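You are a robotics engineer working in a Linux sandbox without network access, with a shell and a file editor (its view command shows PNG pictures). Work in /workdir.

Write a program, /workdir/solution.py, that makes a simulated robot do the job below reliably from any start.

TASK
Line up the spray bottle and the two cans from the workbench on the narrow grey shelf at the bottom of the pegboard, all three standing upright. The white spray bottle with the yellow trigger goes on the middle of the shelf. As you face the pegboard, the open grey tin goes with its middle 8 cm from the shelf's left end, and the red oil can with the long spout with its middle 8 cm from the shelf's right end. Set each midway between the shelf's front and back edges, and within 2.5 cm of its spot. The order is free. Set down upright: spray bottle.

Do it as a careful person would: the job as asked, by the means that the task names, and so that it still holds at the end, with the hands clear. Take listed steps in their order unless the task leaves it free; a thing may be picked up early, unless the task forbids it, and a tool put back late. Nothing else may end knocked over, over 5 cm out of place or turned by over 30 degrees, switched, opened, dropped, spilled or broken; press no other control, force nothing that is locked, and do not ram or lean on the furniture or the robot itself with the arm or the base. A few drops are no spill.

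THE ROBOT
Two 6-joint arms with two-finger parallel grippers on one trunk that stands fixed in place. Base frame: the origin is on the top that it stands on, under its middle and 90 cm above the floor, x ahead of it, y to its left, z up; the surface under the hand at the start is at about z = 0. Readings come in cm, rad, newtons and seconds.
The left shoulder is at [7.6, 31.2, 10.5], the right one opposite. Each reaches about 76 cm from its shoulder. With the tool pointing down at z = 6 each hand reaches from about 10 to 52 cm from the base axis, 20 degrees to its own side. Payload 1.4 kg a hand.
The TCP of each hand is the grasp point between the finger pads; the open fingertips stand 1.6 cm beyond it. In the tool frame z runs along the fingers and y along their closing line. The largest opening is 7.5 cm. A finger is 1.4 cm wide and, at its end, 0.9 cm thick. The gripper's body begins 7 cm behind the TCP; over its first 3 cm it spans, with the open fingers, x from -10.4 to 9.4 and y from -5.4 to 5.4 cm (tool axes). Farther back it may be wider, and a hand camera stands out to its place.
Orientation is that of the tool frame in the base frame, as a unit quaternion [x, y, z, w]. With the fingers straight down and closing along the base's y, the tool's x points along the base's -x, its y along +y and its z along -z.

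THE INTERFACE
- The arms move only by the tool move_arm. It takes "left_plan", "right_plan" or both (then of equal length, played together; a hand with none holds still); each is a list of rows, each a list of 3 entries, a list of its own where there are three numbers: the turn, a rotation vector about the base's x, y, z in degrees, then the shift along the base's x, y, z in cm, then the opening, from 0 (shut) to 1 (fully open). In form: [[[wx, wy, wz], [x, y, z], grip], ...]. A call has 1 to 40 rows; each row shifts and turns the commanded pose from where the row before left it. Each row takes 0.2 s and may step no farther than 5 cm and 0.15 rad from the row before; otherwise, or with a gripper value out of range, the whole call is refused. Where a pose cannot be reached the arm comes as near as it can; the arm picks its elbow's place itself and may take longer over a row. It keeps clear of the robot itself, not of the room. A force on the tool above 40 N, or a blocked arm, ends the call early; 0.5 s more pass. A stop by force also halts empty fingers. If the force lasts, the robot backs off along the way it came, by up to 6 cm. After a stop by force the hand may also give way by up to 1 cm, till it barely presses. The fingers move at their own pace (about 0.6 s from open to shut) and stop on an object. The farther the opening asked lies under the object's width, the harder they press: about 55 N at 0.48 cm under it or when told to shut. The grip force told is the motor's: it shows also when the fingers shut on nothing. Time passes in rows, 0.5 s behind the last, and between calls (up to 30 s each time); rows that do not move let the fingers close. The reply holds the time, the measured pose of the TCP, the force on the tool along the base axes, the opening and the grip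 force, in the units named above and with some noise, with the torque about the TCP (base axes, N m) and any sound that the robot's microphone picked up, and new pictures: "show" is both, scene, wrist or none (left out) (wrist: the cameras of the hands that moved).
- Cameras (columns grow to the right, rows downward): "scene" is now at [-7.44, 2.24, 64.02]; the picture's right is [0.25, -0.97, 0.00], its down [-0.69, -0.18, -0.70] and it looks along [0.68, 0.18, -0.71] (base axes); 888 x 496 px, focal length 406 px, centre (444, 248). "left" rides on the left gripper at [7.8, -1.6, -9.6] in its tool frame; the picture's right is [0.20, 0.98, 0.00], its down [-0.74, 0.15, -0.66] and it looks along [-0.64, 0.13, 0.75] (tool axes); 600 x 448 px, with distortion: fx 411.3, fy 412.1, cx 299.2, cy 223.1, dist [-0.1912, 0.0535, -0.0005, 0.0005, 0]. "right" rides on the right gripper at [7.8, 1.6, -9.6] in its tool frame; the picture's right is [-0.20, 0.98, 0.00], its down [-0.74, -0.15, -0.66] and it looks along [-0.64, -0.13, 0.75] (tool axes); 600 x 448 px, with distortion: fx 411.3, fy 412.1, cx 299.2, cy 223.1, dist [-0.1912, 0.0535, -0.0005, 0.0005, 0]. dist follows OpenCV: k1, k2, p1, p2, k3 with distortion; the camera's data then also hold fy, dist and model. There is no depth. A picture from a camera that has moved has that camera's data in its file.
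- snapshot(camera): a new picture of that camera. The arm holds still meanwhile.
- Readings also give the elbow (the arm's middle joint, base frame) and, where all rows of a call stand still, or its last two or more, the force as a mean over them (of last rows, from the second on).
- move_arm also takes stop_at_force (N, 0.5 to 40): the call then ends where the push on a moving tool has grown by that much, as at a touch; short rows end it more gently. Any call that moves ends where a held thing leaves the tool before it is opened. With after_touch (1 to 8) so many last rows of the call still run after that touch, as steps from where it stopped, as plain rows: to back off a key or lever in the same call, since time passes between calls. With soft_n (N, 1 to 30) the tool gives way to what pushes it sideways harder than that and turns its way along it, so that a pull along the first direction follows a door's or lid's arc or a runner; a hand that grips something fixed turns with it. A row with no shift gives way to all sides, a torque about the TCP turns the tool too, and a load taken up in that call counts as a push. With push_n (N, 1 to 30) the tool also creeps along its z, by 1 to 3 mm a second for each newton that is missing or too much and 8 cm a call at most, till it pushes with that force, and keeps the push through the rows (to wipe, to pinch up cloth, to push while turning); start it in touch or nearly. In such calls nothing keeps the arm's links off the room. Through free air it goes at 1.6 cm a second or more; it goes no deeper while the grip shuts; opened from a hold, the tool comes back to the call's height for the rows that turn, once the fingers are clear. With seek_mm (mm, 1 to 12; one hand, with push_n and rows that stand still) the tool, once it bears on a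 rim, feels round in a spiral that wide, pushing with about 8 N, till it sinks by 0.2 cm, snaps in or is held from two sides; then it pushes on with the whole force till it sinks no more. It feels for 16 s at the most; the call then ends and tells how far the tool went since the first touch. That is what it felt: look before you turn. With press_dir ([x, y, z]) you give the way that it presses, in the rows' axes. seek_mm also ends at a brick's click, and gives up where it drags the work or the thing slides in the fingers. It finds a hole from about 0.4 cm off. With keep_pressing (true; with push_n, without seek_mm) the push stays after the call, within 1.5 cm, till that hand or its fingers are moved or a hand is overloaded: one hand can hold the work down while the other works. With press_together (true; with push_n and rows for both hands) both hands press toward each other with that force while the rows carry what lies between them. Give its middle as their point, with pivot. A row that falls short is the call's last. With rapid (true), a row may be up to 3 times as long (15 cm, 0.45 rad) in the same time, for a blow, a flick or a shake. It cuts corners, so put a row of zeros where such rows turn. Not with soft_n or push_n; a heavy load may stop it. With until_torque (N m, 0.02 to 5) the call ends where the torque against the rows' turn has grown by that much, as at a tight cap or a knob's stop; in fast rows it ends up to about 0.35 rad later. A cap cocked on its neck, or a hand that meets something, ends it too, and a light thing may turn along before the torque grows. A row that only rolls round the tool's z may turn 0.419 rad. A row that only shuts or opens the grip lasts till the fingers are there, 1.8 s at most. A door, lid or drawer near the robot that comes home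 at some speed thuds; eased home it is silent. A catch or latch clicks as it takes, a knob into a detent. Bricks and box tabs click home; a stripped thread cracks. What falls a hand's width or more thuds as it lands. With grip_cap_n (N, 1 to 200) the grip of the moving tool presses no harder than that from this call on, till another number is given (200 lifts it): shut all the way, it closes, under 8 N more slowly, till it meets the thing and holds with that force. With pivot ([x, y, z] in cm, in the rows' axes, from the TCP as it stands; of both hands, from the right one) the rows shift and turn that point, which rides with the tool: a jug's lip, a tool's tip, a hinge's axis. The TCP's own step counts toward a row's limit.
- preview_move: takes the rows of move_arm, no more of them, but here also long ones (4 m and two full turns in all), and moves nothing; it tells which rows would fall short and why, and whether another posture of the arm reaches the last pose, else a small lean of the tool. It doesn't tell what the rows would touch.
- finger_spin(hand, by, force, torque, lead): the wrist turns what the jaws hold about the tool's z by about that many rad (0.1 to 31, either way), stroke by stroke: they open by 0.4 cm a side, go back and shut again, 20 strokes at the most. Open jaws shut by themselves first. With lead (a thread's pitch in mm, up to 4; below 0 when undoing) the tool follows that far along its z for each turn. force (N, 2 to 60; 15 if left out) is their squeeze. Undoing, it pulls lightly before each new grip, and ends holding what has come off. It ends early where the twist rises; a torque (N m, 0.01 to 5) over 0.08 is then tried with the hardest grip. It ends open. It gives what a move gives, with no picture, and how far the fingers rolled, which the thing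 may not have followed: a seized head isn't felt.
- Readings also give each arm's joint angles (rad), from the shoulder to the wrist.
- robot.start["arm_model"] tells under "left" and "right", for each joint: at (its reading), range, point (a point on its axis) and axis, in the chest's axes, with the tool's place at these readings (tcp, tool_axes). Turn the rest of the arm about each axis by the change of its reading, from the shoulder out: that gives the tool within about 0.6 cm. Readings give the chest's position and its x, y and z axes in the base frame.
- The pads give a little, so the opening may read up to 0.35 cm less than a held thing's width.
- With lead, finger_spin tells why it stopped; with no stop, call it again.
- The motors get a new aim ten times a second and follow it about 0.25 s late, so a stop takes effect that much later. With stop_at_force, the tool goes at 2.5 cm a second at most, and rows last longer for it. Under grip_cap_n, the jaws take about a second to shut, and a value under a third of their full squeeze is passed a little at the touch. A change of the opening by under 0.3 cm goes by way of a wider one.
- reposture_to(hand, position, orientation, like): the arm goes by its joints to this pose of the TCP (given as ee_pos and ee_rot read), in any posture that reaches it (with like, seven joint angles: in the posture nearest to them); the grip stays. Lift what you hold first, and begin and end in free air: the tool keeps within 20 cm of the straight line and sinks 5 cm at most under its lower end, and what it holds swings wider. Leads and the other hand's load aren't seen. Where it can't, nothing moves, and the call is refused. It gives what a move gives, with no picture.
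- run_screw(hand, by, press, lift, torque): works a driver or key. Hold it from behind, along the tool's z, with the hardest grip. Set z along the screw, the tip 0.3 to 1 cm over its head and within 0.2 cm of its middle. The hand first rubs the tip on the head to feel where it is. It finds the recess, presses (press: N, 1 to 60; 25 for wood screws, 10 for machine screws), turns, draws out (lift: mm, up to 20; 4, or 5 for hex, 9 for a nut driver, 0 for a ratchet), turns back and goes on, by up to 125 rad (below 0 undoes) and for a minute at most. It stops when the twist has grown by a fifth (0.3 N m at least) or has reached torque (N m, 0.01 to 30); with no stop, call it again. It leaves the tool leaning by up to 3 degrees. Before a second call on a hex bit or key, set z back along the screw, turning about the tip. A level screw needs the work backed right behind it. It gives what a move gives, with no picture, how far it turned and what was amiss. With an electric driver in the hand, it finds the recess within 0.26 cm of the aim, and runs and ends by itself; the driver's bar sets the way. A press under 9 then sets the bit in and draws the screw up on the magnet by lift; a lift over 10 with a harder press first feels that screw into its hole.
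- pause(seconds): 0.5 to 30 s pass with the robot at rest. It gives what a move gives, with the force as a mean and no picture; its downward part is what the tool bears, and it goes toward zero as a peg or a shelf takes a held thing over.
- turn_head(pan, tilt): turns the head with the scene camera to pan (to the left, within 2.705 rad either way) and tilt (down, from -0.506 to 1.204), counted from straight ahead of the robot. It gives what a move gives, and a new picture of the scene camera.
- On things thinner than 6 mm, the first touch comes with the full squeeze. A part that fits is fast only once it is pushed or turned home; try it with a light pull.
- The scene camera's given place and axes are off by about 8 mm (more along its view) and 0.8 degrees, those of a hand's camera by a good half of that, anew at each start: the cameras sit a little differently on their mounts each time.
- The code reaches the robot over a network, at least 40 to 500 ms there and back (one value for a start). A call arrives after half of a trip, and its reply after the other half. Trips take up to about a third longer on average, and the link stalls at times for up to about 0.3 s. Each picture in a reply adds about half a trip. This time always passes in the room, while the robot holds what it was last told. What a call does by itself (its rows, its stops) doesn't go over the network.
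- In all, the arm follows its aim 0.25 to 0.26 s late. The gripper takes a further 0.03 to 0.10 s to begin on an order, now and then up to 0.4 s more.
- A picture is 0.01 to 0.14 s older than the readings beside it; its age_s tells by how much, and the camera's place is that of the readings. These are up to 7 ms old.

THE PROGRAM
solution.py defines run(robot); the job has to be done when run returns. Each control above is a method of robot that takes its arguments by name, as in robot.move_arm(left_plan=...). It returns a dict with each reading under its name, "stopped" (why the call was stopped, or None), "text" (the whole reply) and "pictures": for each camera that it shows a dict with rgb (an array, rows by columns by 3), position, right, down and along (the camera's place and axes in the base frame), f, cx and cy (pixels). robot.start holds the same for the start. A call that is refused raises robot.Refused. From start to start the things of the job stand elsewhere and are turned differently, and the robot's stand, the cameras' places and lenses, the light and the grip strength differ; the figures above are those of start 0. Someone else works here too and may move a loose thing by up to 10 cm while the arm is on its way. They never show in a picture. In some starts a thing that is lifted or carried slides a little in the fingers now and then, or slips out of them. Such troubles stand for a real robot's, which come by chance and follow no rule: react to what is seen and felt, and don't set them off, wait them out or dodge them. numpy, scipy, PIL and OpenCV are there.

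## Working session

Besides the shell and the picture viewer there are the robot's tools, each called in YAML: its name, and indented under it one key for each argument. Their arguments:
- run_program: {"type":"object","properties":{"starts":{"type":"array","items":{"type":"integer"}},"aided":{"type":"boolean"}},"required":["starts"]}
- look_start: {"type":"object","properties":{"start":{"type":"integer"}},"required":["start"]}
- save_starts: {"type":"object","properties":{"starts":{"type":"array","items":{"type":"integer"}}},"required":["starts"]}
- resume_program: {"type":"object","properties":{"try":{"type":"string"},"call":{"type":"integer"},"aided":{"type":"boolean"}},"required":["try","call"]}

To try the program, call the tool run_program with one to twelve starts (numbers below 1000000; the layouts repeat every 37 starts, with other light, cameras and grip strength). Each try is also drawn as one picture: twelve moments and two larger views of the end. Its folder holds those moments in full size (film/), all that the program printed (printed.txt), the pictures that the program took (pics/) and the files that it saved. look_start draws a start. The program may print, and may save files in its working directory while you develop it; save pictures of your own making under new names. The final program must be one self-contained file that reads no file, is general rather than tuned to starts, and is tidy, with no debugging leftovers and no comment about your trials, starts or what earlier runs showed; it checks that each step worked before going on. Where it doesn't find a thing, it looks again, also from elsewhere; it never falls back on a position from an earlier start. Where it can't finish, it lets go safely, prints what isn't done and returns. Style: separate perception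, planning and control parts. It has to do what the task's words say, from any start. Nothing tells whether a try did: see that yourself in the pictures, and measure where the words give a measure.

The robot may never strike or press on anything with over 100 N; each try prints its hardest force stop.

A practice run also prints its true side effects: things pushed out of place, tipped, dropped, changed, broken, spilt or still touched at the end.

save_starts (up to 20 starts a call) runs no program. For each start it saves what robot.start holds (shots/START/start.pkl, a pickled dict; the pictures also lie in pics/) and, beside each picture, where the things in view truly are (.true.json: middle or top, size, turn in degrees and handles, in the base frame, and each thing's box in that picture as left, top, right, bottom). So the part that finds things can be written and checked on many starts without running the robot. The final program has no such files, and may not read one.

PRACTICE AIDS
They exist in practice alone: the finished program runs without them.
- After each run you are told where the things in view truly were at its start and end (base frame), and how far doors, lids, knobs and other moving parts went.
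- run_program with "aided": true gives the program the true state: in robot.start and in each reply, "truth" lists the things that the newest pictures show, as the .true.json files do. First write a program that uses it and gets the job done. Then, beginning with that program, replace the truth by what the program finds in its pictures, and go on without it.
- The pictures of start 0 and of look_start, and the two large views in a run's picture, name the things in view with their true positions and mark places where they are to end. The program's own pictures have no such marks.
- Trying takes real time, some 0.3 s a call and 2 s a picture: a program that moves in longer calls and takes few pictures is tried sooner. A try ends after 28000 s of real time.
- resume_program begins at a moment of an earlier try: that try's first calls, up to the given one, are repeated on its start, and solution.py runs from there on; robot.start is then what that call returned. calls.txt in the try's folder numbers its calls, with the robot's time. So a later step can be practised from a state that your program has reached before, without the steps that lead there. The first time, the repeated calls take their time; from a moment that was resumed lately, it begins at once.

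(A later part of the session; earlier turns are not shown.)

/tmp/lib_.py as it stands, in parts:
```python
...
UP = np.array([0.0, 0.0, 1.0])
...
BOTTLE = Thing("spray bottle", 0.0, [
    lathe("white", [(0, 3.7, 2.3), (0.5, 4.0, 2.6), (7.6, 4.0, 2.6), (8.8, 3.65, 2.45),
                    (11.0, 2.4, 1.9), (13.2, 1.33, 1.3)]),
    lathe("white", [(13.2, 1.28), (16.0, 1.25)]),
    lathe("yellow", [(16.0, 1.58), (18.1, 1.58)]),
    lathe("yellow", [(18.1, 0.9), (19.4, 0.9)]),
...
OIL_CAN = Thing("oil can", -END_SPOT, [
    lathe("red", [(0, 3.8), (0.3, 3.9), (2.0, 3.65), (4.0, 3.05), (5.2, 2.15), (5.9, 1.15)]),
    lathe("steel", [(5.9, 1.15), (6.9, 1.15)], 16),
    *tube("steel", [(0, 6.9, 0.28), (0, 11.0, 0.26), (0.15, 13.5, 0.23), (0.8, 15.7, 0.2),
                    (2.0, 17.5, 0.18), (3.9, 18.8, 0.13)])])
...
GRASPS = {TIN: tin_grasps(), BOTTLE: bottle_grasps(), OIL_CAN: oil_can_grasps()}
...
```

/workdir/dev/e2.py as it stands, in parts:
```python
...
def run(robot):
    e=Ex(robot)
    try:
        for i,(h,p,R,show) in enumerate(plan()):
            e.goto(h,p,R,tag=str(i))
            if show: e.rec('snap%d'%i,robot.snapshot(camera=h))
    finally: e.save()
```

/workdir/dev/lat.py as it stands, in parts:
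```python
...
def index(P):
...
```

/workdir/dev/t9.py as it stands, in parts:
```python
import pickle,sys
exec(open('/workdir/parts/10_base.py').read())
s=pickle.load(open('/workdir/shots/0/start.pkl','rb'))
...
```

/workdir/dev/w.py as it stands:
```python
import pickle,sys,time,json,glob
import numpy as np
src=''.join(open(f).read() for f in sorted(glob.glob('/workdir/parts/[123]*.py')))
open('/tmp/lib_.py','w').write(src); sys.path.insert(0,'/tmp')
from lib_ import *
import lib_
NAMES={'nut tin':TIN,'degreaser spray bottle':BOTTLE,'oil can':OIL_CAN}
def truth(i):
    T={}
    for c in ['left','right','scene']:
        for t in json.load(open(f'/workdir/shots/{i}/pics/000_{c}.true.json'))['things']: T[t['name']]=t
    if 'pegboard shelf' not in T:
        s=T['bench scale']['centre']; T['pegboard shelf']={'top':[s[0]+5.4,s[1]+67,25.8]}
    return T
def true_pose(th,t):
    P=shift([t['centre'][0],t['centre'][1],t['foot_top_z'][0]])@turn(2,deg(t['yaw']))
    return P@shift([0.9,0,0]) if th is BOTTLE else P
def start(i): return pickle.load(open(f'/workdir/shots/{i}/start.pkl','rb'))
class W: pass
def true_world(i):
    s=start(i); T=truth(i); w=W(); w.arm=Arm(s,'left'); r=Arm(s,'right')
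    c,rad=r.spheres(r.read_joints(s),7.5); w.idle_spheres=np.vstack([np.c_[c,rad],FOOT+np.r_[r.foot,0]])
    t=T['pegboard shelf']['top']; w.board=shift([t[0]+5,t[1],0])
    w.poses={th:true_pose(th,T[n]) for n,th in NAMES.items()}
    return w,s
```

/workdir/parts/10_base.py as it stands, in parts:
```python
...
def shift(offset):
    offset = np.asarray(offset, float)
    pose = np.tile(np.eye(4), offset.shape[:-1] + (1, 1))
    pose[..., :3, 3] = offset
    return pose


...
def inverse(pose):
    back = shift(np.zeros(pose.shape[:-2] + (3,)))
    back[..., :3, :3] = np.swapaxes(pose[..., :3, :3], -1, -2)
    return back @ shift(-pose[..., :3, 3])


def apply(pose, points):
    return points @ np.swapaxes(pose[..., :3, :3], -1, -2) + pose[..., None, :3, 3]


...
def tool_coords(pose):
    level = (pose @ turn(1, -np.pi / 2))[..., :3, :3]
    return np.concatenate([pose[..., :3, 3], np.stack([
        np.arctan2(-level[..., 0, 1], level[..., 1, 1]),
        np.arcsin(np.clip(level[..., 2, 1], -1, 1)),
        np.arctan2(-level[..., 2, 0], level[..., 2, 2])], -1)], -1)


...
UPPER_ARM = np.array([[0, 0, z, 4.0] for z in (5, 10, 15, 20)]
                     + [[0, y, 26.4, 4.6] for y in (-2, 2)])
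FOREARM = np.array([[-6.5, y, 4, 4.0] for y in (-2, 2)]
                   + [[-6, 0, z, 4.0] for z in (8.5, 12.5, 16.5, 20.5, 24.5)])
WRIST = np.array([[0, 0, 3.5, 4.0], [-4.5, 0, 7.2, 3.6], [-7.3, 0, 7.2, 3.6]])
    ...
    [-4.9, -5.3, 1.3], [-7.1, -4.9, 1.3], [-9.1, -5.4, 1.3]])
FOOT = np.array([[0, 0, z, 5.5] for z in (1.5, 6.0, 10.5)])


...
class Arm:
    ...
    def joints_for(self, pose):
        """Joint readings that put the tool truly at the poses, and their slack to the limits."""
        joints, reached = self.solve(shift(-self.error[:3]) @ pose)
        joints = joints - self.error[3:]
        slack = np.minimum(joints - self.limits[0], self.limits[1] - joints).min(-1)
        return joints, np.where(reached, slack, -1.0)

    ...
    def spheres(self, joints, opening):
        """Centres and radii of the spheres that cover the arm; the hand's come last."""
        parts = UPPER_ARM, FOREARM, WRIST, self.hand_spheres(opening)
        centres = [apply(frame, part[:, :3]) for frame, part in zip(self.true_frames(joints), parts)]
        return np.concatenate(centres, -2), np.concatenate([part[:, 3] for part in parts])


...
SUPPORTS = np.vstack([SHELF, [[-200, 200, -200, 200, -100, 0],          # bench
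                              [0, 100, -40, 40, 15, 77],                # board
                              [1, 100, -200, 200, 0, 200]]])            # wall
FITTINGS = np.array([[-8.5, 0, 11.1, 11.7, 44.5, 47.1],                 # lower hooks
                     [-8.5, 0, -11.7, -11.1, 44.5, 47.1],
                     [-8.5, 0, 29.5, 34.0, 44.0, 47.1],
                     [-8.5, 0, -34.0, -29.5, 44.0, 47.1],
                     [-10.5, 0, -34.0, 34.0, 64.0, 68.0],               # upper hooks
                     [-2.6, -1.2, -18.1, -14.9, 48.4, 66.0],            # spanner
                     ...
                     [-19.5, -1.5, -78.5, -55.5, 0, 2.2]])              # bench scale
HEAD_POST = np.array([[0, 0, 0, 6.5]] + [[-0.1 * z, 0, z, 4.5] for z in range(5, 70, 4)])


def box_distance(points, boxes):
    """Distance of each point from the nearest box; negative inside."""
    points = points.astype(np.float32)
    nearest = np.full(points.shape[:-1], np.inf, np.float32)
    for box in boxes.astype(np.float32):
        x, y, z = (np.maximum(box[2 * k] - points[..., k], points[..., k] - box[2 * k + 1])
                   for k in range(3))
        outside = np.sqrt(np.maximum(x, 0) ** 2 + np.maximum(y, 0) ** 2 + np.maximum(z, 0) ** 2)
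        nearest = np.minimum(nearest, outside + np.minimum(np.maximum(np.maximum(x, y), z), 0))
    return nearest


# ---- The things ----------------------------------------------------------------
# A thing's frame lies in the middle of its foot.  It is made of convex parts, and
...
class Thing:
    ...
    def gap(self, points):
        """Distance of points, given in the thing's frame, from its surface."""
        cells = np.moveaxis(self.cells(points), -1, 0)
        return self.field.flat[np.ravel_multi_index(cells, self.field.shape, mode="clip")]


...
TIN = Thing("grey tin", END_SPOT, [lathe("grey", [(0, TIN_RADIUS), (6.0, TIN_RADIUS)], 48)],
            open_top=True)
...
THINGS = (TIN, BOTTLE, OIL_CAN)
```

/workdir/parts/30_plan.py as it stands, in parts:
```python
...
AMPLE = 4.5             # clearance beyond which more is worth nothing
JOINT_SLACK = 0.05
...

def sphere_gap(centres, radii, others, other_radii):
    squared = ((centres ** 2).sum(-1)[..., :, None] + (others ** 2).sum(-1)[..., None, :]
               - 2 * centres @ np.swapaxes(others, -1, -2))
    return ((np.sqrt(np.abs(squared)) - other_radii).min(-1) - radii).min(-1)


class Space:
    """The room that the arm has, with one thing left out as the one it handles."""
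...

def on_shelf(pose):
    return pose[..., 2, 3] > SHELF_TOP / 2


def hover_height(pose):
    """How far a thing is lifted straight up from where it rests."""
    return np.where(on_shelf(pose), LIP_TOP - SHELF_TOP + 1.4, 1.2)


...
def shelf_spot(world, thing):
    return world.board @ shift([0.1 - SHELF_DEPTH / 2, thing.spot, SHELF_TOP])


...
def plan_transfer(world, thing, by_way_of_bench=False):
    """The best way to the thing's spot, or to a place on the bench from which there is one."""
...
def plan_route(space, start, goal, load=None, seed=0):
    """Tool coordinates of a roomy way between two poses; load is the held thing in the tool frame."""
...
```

```bash
cd /workdir/dev; cat > p2.py <<'E'
from w import *
import cProfile,pstats
np.set_printoptions(suppress=True,precision=1,linewidth=200)
g=GRASPS[OIL_CAN]; c=tool_coords(g.pose)
for z in (9.5,11.5,13):
    for p in (10,20,30,45,60,75):
        k=(abs(c[:,2]-z)<.1)&(abs(np.degrees(c[:,5])-p)<1); print(z,p,np.degrees(c[k,3]).round().astype(int).tolist())
g=GRASPS[BOTTLE]; c=tool_coords(g.pose); print([(round(a[0],1),round(np.degrees(a[3])),round(np.degrees(a[5]))) for a in c.tolist()])
w,s=true_world(0); p=plan_transfer(w,BOTTLE); th=BOTTLE; pick=w.poses[th]@p.grasp; place=p.target@p.grasp
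sp2=Space(w,p.width,th)
cProfile.run('plan_route(sp2,shift(hover_height(w.poses[th])*UP)@pick,shift(hover_height(p.target)*UP)@place,inverse(p.grasp))','/tmp/pr')
pstats.Stats('/tmp/pr').sort_stats('tottime').print_stats(12)
E
OMP_NUM_THREADS=1 python3 p2.py
```

```text
9.5 10 [0, 15, 30, 45, 60, 75, 90, 105, 120, 150, 180, -150, -120, -105, -90, -75, -60, -45, -30, -15]
9.5 20 [0, 15, 30, 45, 60, 75, 90, -90, -75, -60, -45, -30, -15]
9.5 30 [0, 15, 30, 45, -45, -30, -15]
9.5 45 [0]
9.5 60 []
9.5 75 []
11.5 10 [0, 15, 30, 45, 60, 75, 90, 105, 180, -105, -90, -75, -60, -45, -30, -15]
11.5 20 [0, 15, 30, 45, 60, -60, -45, -30, -15]
11.5 30 [0, 15, 30, -30, -15]
11.5 45 [0, -15]
11.5 60 [0]
11.5 75 []
13 10 [0, 15, 30, 45, 60, 180, -60, -45, -30, -15]
13 20 [0, 15, 30, 45, 180, -45, -30, -15]
13 30 [0, 15, 30, -30, -15]
13 45 [0, 15, -15]
13 60 [0]
13 75 [0, 180]
[(-3.2, 0, -10), (-3.2, 0, -5), (-3.2, 0, 0), (-3.2, 0, 5), (-3.2, 0, 10), (-3.2, 0, 20), (-3.2, 0, 30), (-3.2, 0, 40), (-3.2, 0, 50), (-3.2, 0, 60), (-3.2, 0, 70), (-2.0, 0, -10), (-2.0, 0, -5), (-2.0, 0, 0), (-2.0, 0, 5), (-2.0, 0, 10), (-2.0, 0, 20), (-2.0, 0, 30), (-2.0, 0, 40), (-2.0, 0, 50), (-2.0, 0, 60), (-2.0, 0, 70), (-0.8, 0, -10), (-0.8, 0, -5), (-0.8, 0, 0), (-0.8, 0, 5), (-0.8, 0, 10), (-0.8, 0, 20), (-0.8, 0, 30), (-0.8, 0, 40), (-0.8, 0, 50), (-0.8, 0, 60), (-0.8, 0, 70), (0.4, 0, 30), (0.4, 0, 40), (0.4, 0, 50), (0.4, 0, 60), (0.4, 0, 70), (-3.2, 180, 30), (-3.2, 180, 40), (-3.2, 180, 50), (-3.2, 180, 60), (-3.2, 180, 70), (-2.0, 180, -5), (-2.0, 180, 0), (-2.0, 180, 5), (-2.0, 180, 10), (-2.0, 180, 20), (-2.0, 180, 30), (-2.0, 180, 40), (-2.0, 180, 50), (-2.0, 180, 60), (-2.0, 180, 70), (-0.8, 180, -10), (-0.8, 180, -5), (-0.8, 180, 0), (-0.8, 180, 5), (-0.8, 180, 10), (-0.8, 180, 20), (-0.8, 180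, 30), (-0.8, 180, 40), (-0.8, 180, 50), (-0.8, 180, 60), (-0.8, 180, 70), (0.4, 180, -10), (0.4, 180, -5), (0.4, 180, 0), (0.4, 180, 5), (0.4, 180, 10), (0.4, 180, 20), (0.4, 180, 30), (0.4, 180, 40), (0.4, 180, 50), (0.4, 180, 60), (0.4, 180, 70)]
Mon Dec 21 08:20:55 2026    /tmp/pr

         208634 function calls (208584 primitive calls) in 4.843 seconds

   Ordered by: internal time
   List reduced from 225 to 12 due to restriction <12>

   ncalls  tottime  percall  cumtime  percall filename:lineno(function)
      476    3.813    0.008    4.051    0.009 /tmp/lib_.py:423(sphere_gap)
     5651    0.252    0.000    0.252    0.000 {method 'reduce' of 'numpy.ufunc' objects}
      238    0.142    0.001    0.284    0.001 /tmp/lib_.py:255(box_distance)
    13328    0.137    0.000    0.137    0.000 /tmp/lib_.py:260(<genexpr>)
     1309    0.092    0.000    0.097    0.000 /tmp/lib_.py:58(apply)
      476    0.048    0.000    0.098    0.000 /tmp/lib_.py:329(gap)
        2    0.033    0.016    4.813    2.407 /tmp/lib_.py:557(search)
      476    0.029    0.000    0.035    0.000 /tmp/lib_.py:326(cells)
      119    0.013    0.000    0.024    0.000 /tmp/lib_.py:184(solve)
     1191    0.011    0.000    0.031    0.000 /tmp/lib_.py:35(turn)
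      238    0.011    0.000    4.353    0.018 /tmp/lib_.py:442(surroundings)
```

```bash
cd /workdir; python3 - <<'E'
s=open('parts/30_plan.py').read()
old=s[s.index("def sphere_gap("):s.index("def on_shelf(")]
new='''def segment_distance(points, a, b):
    along, offset = (b - a)[..., None, :], points - a[..., None, :]
    share = np.clip(np.einsum("...k,...k", offset, along) / (along ** 2).sum(-1), 0, 1)
    offset = offset - share[..., None] * along
    return np.sqrt(np.einsum("...k,...k", offset, offset))


class Space:
    """The room that the arm has, with one thing left out as the one it handles."""

    def __init__(self, world, opening, handled=None):
        self.arm, self.opening, self.handled = world.arm, opening, handled
        self.to_board = inverse(world.board)
        self.things = [(thing, inverse(pose)) for thing, pose in world.poses.items()
                       if thing is not handled]
        idle = apply(self.to_board, world.idle_spheres[:, :3])
        radii = world.idle_spheres[:, 3:]
        self.obstacles = np.vstack([FITTINGS, np.c_[(idle - radii).min(0), (idle + radii).max(0)].ravel()])
        self.solids = np.vstack([SUPPORTS, self.obstacles])
        # While a thing is not found, it may stand anywhere on the bench.
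        self.floor = TIN.height if len(world.poses) < len(THINGS) else 0.0

    def surroundings(self, centres, radii, boxes):
        gaps = box_distance(apply(self.to_board, centres), boxes, np.max(radii) + AMPLE + 1)
        gaps = np.minimum(gaps, segment_distance(centres, *HEAD_POST) - POST_RADIUS)
        for thing, frame in self.things:
            gaps = np.minimum(gaps, thing.gap(apply(frame, centres)))
        return (gaps - radii).min(-1)

    def own_body(self, centres, radii, upper_arm):
        foot = segment_distance(centres, self.arm.foot, self.arm.foot + self.arm.links[0, 2] * UP)
        upper = segment_distance(centres, upper_arm[:, 0], upper_arm[:, -2:].mean(1))
        return (np.minimum(foot - FOOT_RADIUS, upper - UPPER_ARM[:, 3].max()) - radii).min(-1)

    def clearance(self, tools, loads=None, resting=False):
        """Least gap at each tool pose, with the handled thing at the poses in loads."""
        joints, slack = self.arm.joints_for(tools)
        gaps = np.full(len(tools), -10.0)
        able = slack > JOINT_SLACK
        if not able.any():
            return gaps
        centres, radii = self.arm.spheres(joints[able], self.opening)
        upper_arm, hand = centres[:, :len(UPPER_ARM)], len(UPPER_ARM) + len(FOREARM) + len(WRIST)
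        least = [self.surroundings(centres, radii, self.solids),
                 self.own_body(centres[:, hand:], radii[hand:], upper_arm),
                 (centres[..., 2] - radii).min(-1) - self.floor]
        if loads is not None:
            points = apply(loads[able], self.handled.outline)
            least += [self.surroundings(points, 0.1, self.obstacles if resting else self.solids),
                      self.own_body(points, 0.1, upper_arm)]
        gaps[able] = np.min(least, axis=0)
        return gaps


'''
s=s.replace(old,new)
open('parts/30_plan.py','w').write(s)
s=open('parts/10_base.py').read()
s=s.replace("FOOT = np.array([[0, 0, z, 5.5] for z in (1.5, 6.0, 10.5)])\n","FOOT_RADIUS = 5.5\nHEAD_POST, POST_RADIUS = np.array([[0, 0, 0], [-6.5, 0, 65.0]]), 5.5\n")
s=s.replace("HEAD_POST = np.array([[0, 0, 0, 6.5]] + [[-0.1 * z, 0, z, 4.5] for z in range(5, 70, 4)])\n","")
old=s[s.index("def box_distance("):s.index("# ---- The things")]
new='''def box_distance(points, boxes, limit):
    """Distance of each point from the nearest box, up to a limit; negative inside."""
    points = np.ascontiguousarray(np.moveaxis(points, -1, 0), np.float32)
    flat = points.reshape(3, -1)
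    near = ((boxes[:, 0::2] < flat.max(1) + limit) & (boxes[:, 1::2] > flat.min(1) - limit)).all(1)
    nearest = np.full(points.shape[1:], limit, np.float32)
    for box in boxes[near].astype(np.float32):
        x, y, z = (np.maximum(box[2 * k] - points[k], points[k] - box[2 * k + 1]) for k in range(3))
        outside = np.sqrt(np.maximum(x, 0) ** 2 + np.maximum(y, 0) ** 2 + np.maximum(z, 0) ** 2)
        nearest = np.minimum(nearest, outside + np.minimum(np.maximum(np.maximum(x, y), z), 0))
    return nearest


'''
s=s.replace(old,new)
open('parts/10_base.py','w').write(s)
s=open('dev/w.py').read()
s=s.replace("w.idle_spheres=np.vstack([np.c_[c,rad],FOOT+np.r_[r.foot,0]])","w.idle_spheres=np.c_[c,rad]")
open('dev/w.py','w').write(s)
E
cd dev; cat > p2.py <<'E'
from w import *
import cProfile,pstats
np.set_printoptions(suppress=True,precision=1,linewidth=200)
for i in (3,5,6):
    w,s=true_world(i); del w.poses[TIN]; w.poses[TIN]=shelf_spot(w,TIN); g=GRASPS[BOTTLE]; c=tool_coords(g.pose); P=w.poses[BOTTLE]
    sp=Space(w,7.5,BOTTLE); T=P@g.pose
    j,sl=w.arm.joints_for(T); j2,sl2=w.arm.joints_for(T@shift(-6*UP)); g1=sp.clearance(T); g2=sp.clearance(T@shift(-6*UP)); g3=sp.clearance(shift(1.2*UP)@T)
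    print(i)
    for k in range(len(c)):
        if sl[k]>0 and abs(c[k,0]+(.8 if i!=5 else 3.2))<.1: print(c[k,0].round(1),np.degrees(c[k,3:]),np.degrees(j[k]),np.degrees([sl[k],sl2[k]]),np.array([g1[k],g2[k],g3[k]]))
w,s=true_world(0); p=plan_transfer(w,BOTTLE); th=BOTTLE; pick=w.poses[th]@p.grasp; place=p.target@p.grasp
sp2=Space(w,p.width,th)
cProfile.run('plan_route(sp2,shift(hover_height(w.poses[th])*UP)@pick,shift(hover_height(p.target)*UP)@place,inverse(p.grasp))','/tmp/pr')
pstats.Stats('/tmp/pr').sort_stats('tottime').print_stats(8)
E
OMP_NUM_THREADS=1 python3 p2.py
```

```text
3
-0.8 [-0.  0.  5.] [-87.9 -37.  136.1  58.  -84.6 -66.9] [  3.4 -49.3] [  4.3 -10.    4.4]
-0.8 [-0.  0. 10.] [-85.6 -36.8 132.9  60.2 -79.1 -65.9] [  8.9 -41.6] [  5. -10.   5.]
-0.8 [-0.  0. 20.] [-79.6 -36.  127.   62.7 -67.6 -61.8] [ 20.4 -27.2] [  4.9 -10.    4.9]
-0.8 [-0.  0. 30.] [-72.3 -34.  121.   65.3 -55.6 -57.4] [ 22.7 -13.8] [  4.8 -10.    4.7]
-0.8 [-0.  0. 40.] [-64.3 -30.8 115.   68.5 -43.6 -53.2] [19.5 -5.8] [  4.4 -10.    4.4]
-0.8 [-0.  0. 50.] [-56.4 -26.3 108.9  72.5 -32.4 -49. ] [15.5 -3.4] [  4.5 -10.    4.6]
-0.8 [-0.  0. 60.] [-49.2 -20.8 102.9  77.3 -22.2 -45.1] [10.7 -5.1] [  4.8 -10.    4.8]
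-0.8 [-0.  0. 70.] [-43.  -14.6  96.9  82.8 -13.5 -41.2] [ 5.2 -9.6] [  5.5 -10.  -10. ]
5
-3.2 [ -0.   0. -10.] [-34.9   3.9 139.1 -65.1 -34.3   6.9] [22.9 17.9] [1.5 5.5 0.5]
-3.2 [-0.  0. -5.] [-34.7   0.4 136.3 -52.9 -34.6   3.5] [35.1 28.1] [1.2 5.5 0.3]
-3.2 [-0.  0. -0.] [-34.4  -1.9 132.8 -40.8 -34.4   0. ] [42.2 32.8] [0.9 5.5 0.1]
-3.2 [-0.  0.  5.] [-33.9  -3.2 128.5 -29.3 -33.8  -3.4] [46.5 38.4] [ 0.5  5.5 -0.1]
-3.2 [-0.  0. 10.] [-33.3  -3.5 123.6 -18.2 -32.8  -6.5] [51.4 44.6] [ 0.2  5.2 -0.2]
-3.2 [-0.  0. 20.] [-31.9  -1.6 112.6   2.3 -29.8 -12. ] [58.2 52.7] [-0.5  4.5 -0.5]
-3.2 [-0.  0. 30.] [-30.3   2.9 100.   20.8 -25.9 -16.3] [62.1 58.1] [-1.1  3.8 -0.8]
-3.2 [-0.  0. 40.] [-28.4   9.6  85.9  38.2 -21.4 -19.2] [49.8 40.2] [-0.9  2.8 -0.5]
-3.2 [-0.  0. 50.] [-26.6  18.4  69.4  55.3 -16.7 -21. ] [32.7 21.9] [-1.   1.7 -1. ]
-3.2 [-0.  0. 60.] [-24.9  30.4  47.8  74.2 -12.2 -21.9] [ 13.8 -57.3] [ -1.4 -10.   -1.4]
6
-0.8 [-0.  0. 10.] [-89.6 -35.2 130.9  82.3 -80.  -87.9] [  5.7 -47.1] [  4.9 -10.    4.9]
-0.8 [-0.  0. 20.] [-82.6 -39.1 127.2  72.3 -68.7 -69.1] [ 15.7 -37.1] [  4.7 -10.    4.7]
-0.8 [-0.  0. 30.] [-73.8 -38.5 122.2  70.4 -56.3 -59.8] [ 17.6 -23.1] [  4.8 -10.    4.9]
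-0.8 [-0.  0. 40.] [-64.3 -35.6 116.8  71.4 -43.6 -53.2] [ 16.6 -11.5] [  5.1 -10.    5.3]
-0.8 [-0.  0. 50.] [-55.1 -31.1 111.2  74.3 -31.8 -47.7] [13.7 -6.3] [  5.5 -10.    5.5]
-0.8 [-0.  0. 60.] [-47.  -25.5 105.5  78.5 -21.5 -42.9] [ 9.5 -6.5] [  5.5 -10.    5.5]
-0.8 [-0.  0. 70.] [-40.3 -19.1 100.   83.7 -12.8 -38.6] [  4.3 -10.3] [  5.5 -10.  -10. ]
Mon Dec 21 08:21:44 2026    /tmp/pr

         213575 function calls (213525 primitive calls) in 0.777 seconds

   Ordered by: internal time
   List reduced from 234 to 8 due to restriction <8>

   ncalls  tottime  percall  cumtime  percall filename:lineno(function)
      714    0.096    0.000    0.154    0.000 /tmp/lib_.py:424(segment_distance)
      238    0.090    0.000    0.151    0.001 /tmp/lib_.py:255(box_distance)
     1309    0.083    0.000    0.087    0.000 /tmp/lib_.py:58(apply)
     6964    0.045    0.000    0.045    0.000 /tmp/lib_.py:262(<genexpr>)
     1428    0.042    0.000    0.042    0.000 {built-in method numpy._core._multiarray_umath.c_einsum}
      476    0.041    0.000    0.083    0.000 /tmp/lib_.py:330(gap)
        2    0.034    0.017    0.764    0.382 /tmp/lib_.py:565(search)
      476    0.027    0.000    0.032    0.000 /tmp/lib_.py:327(cells)
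```

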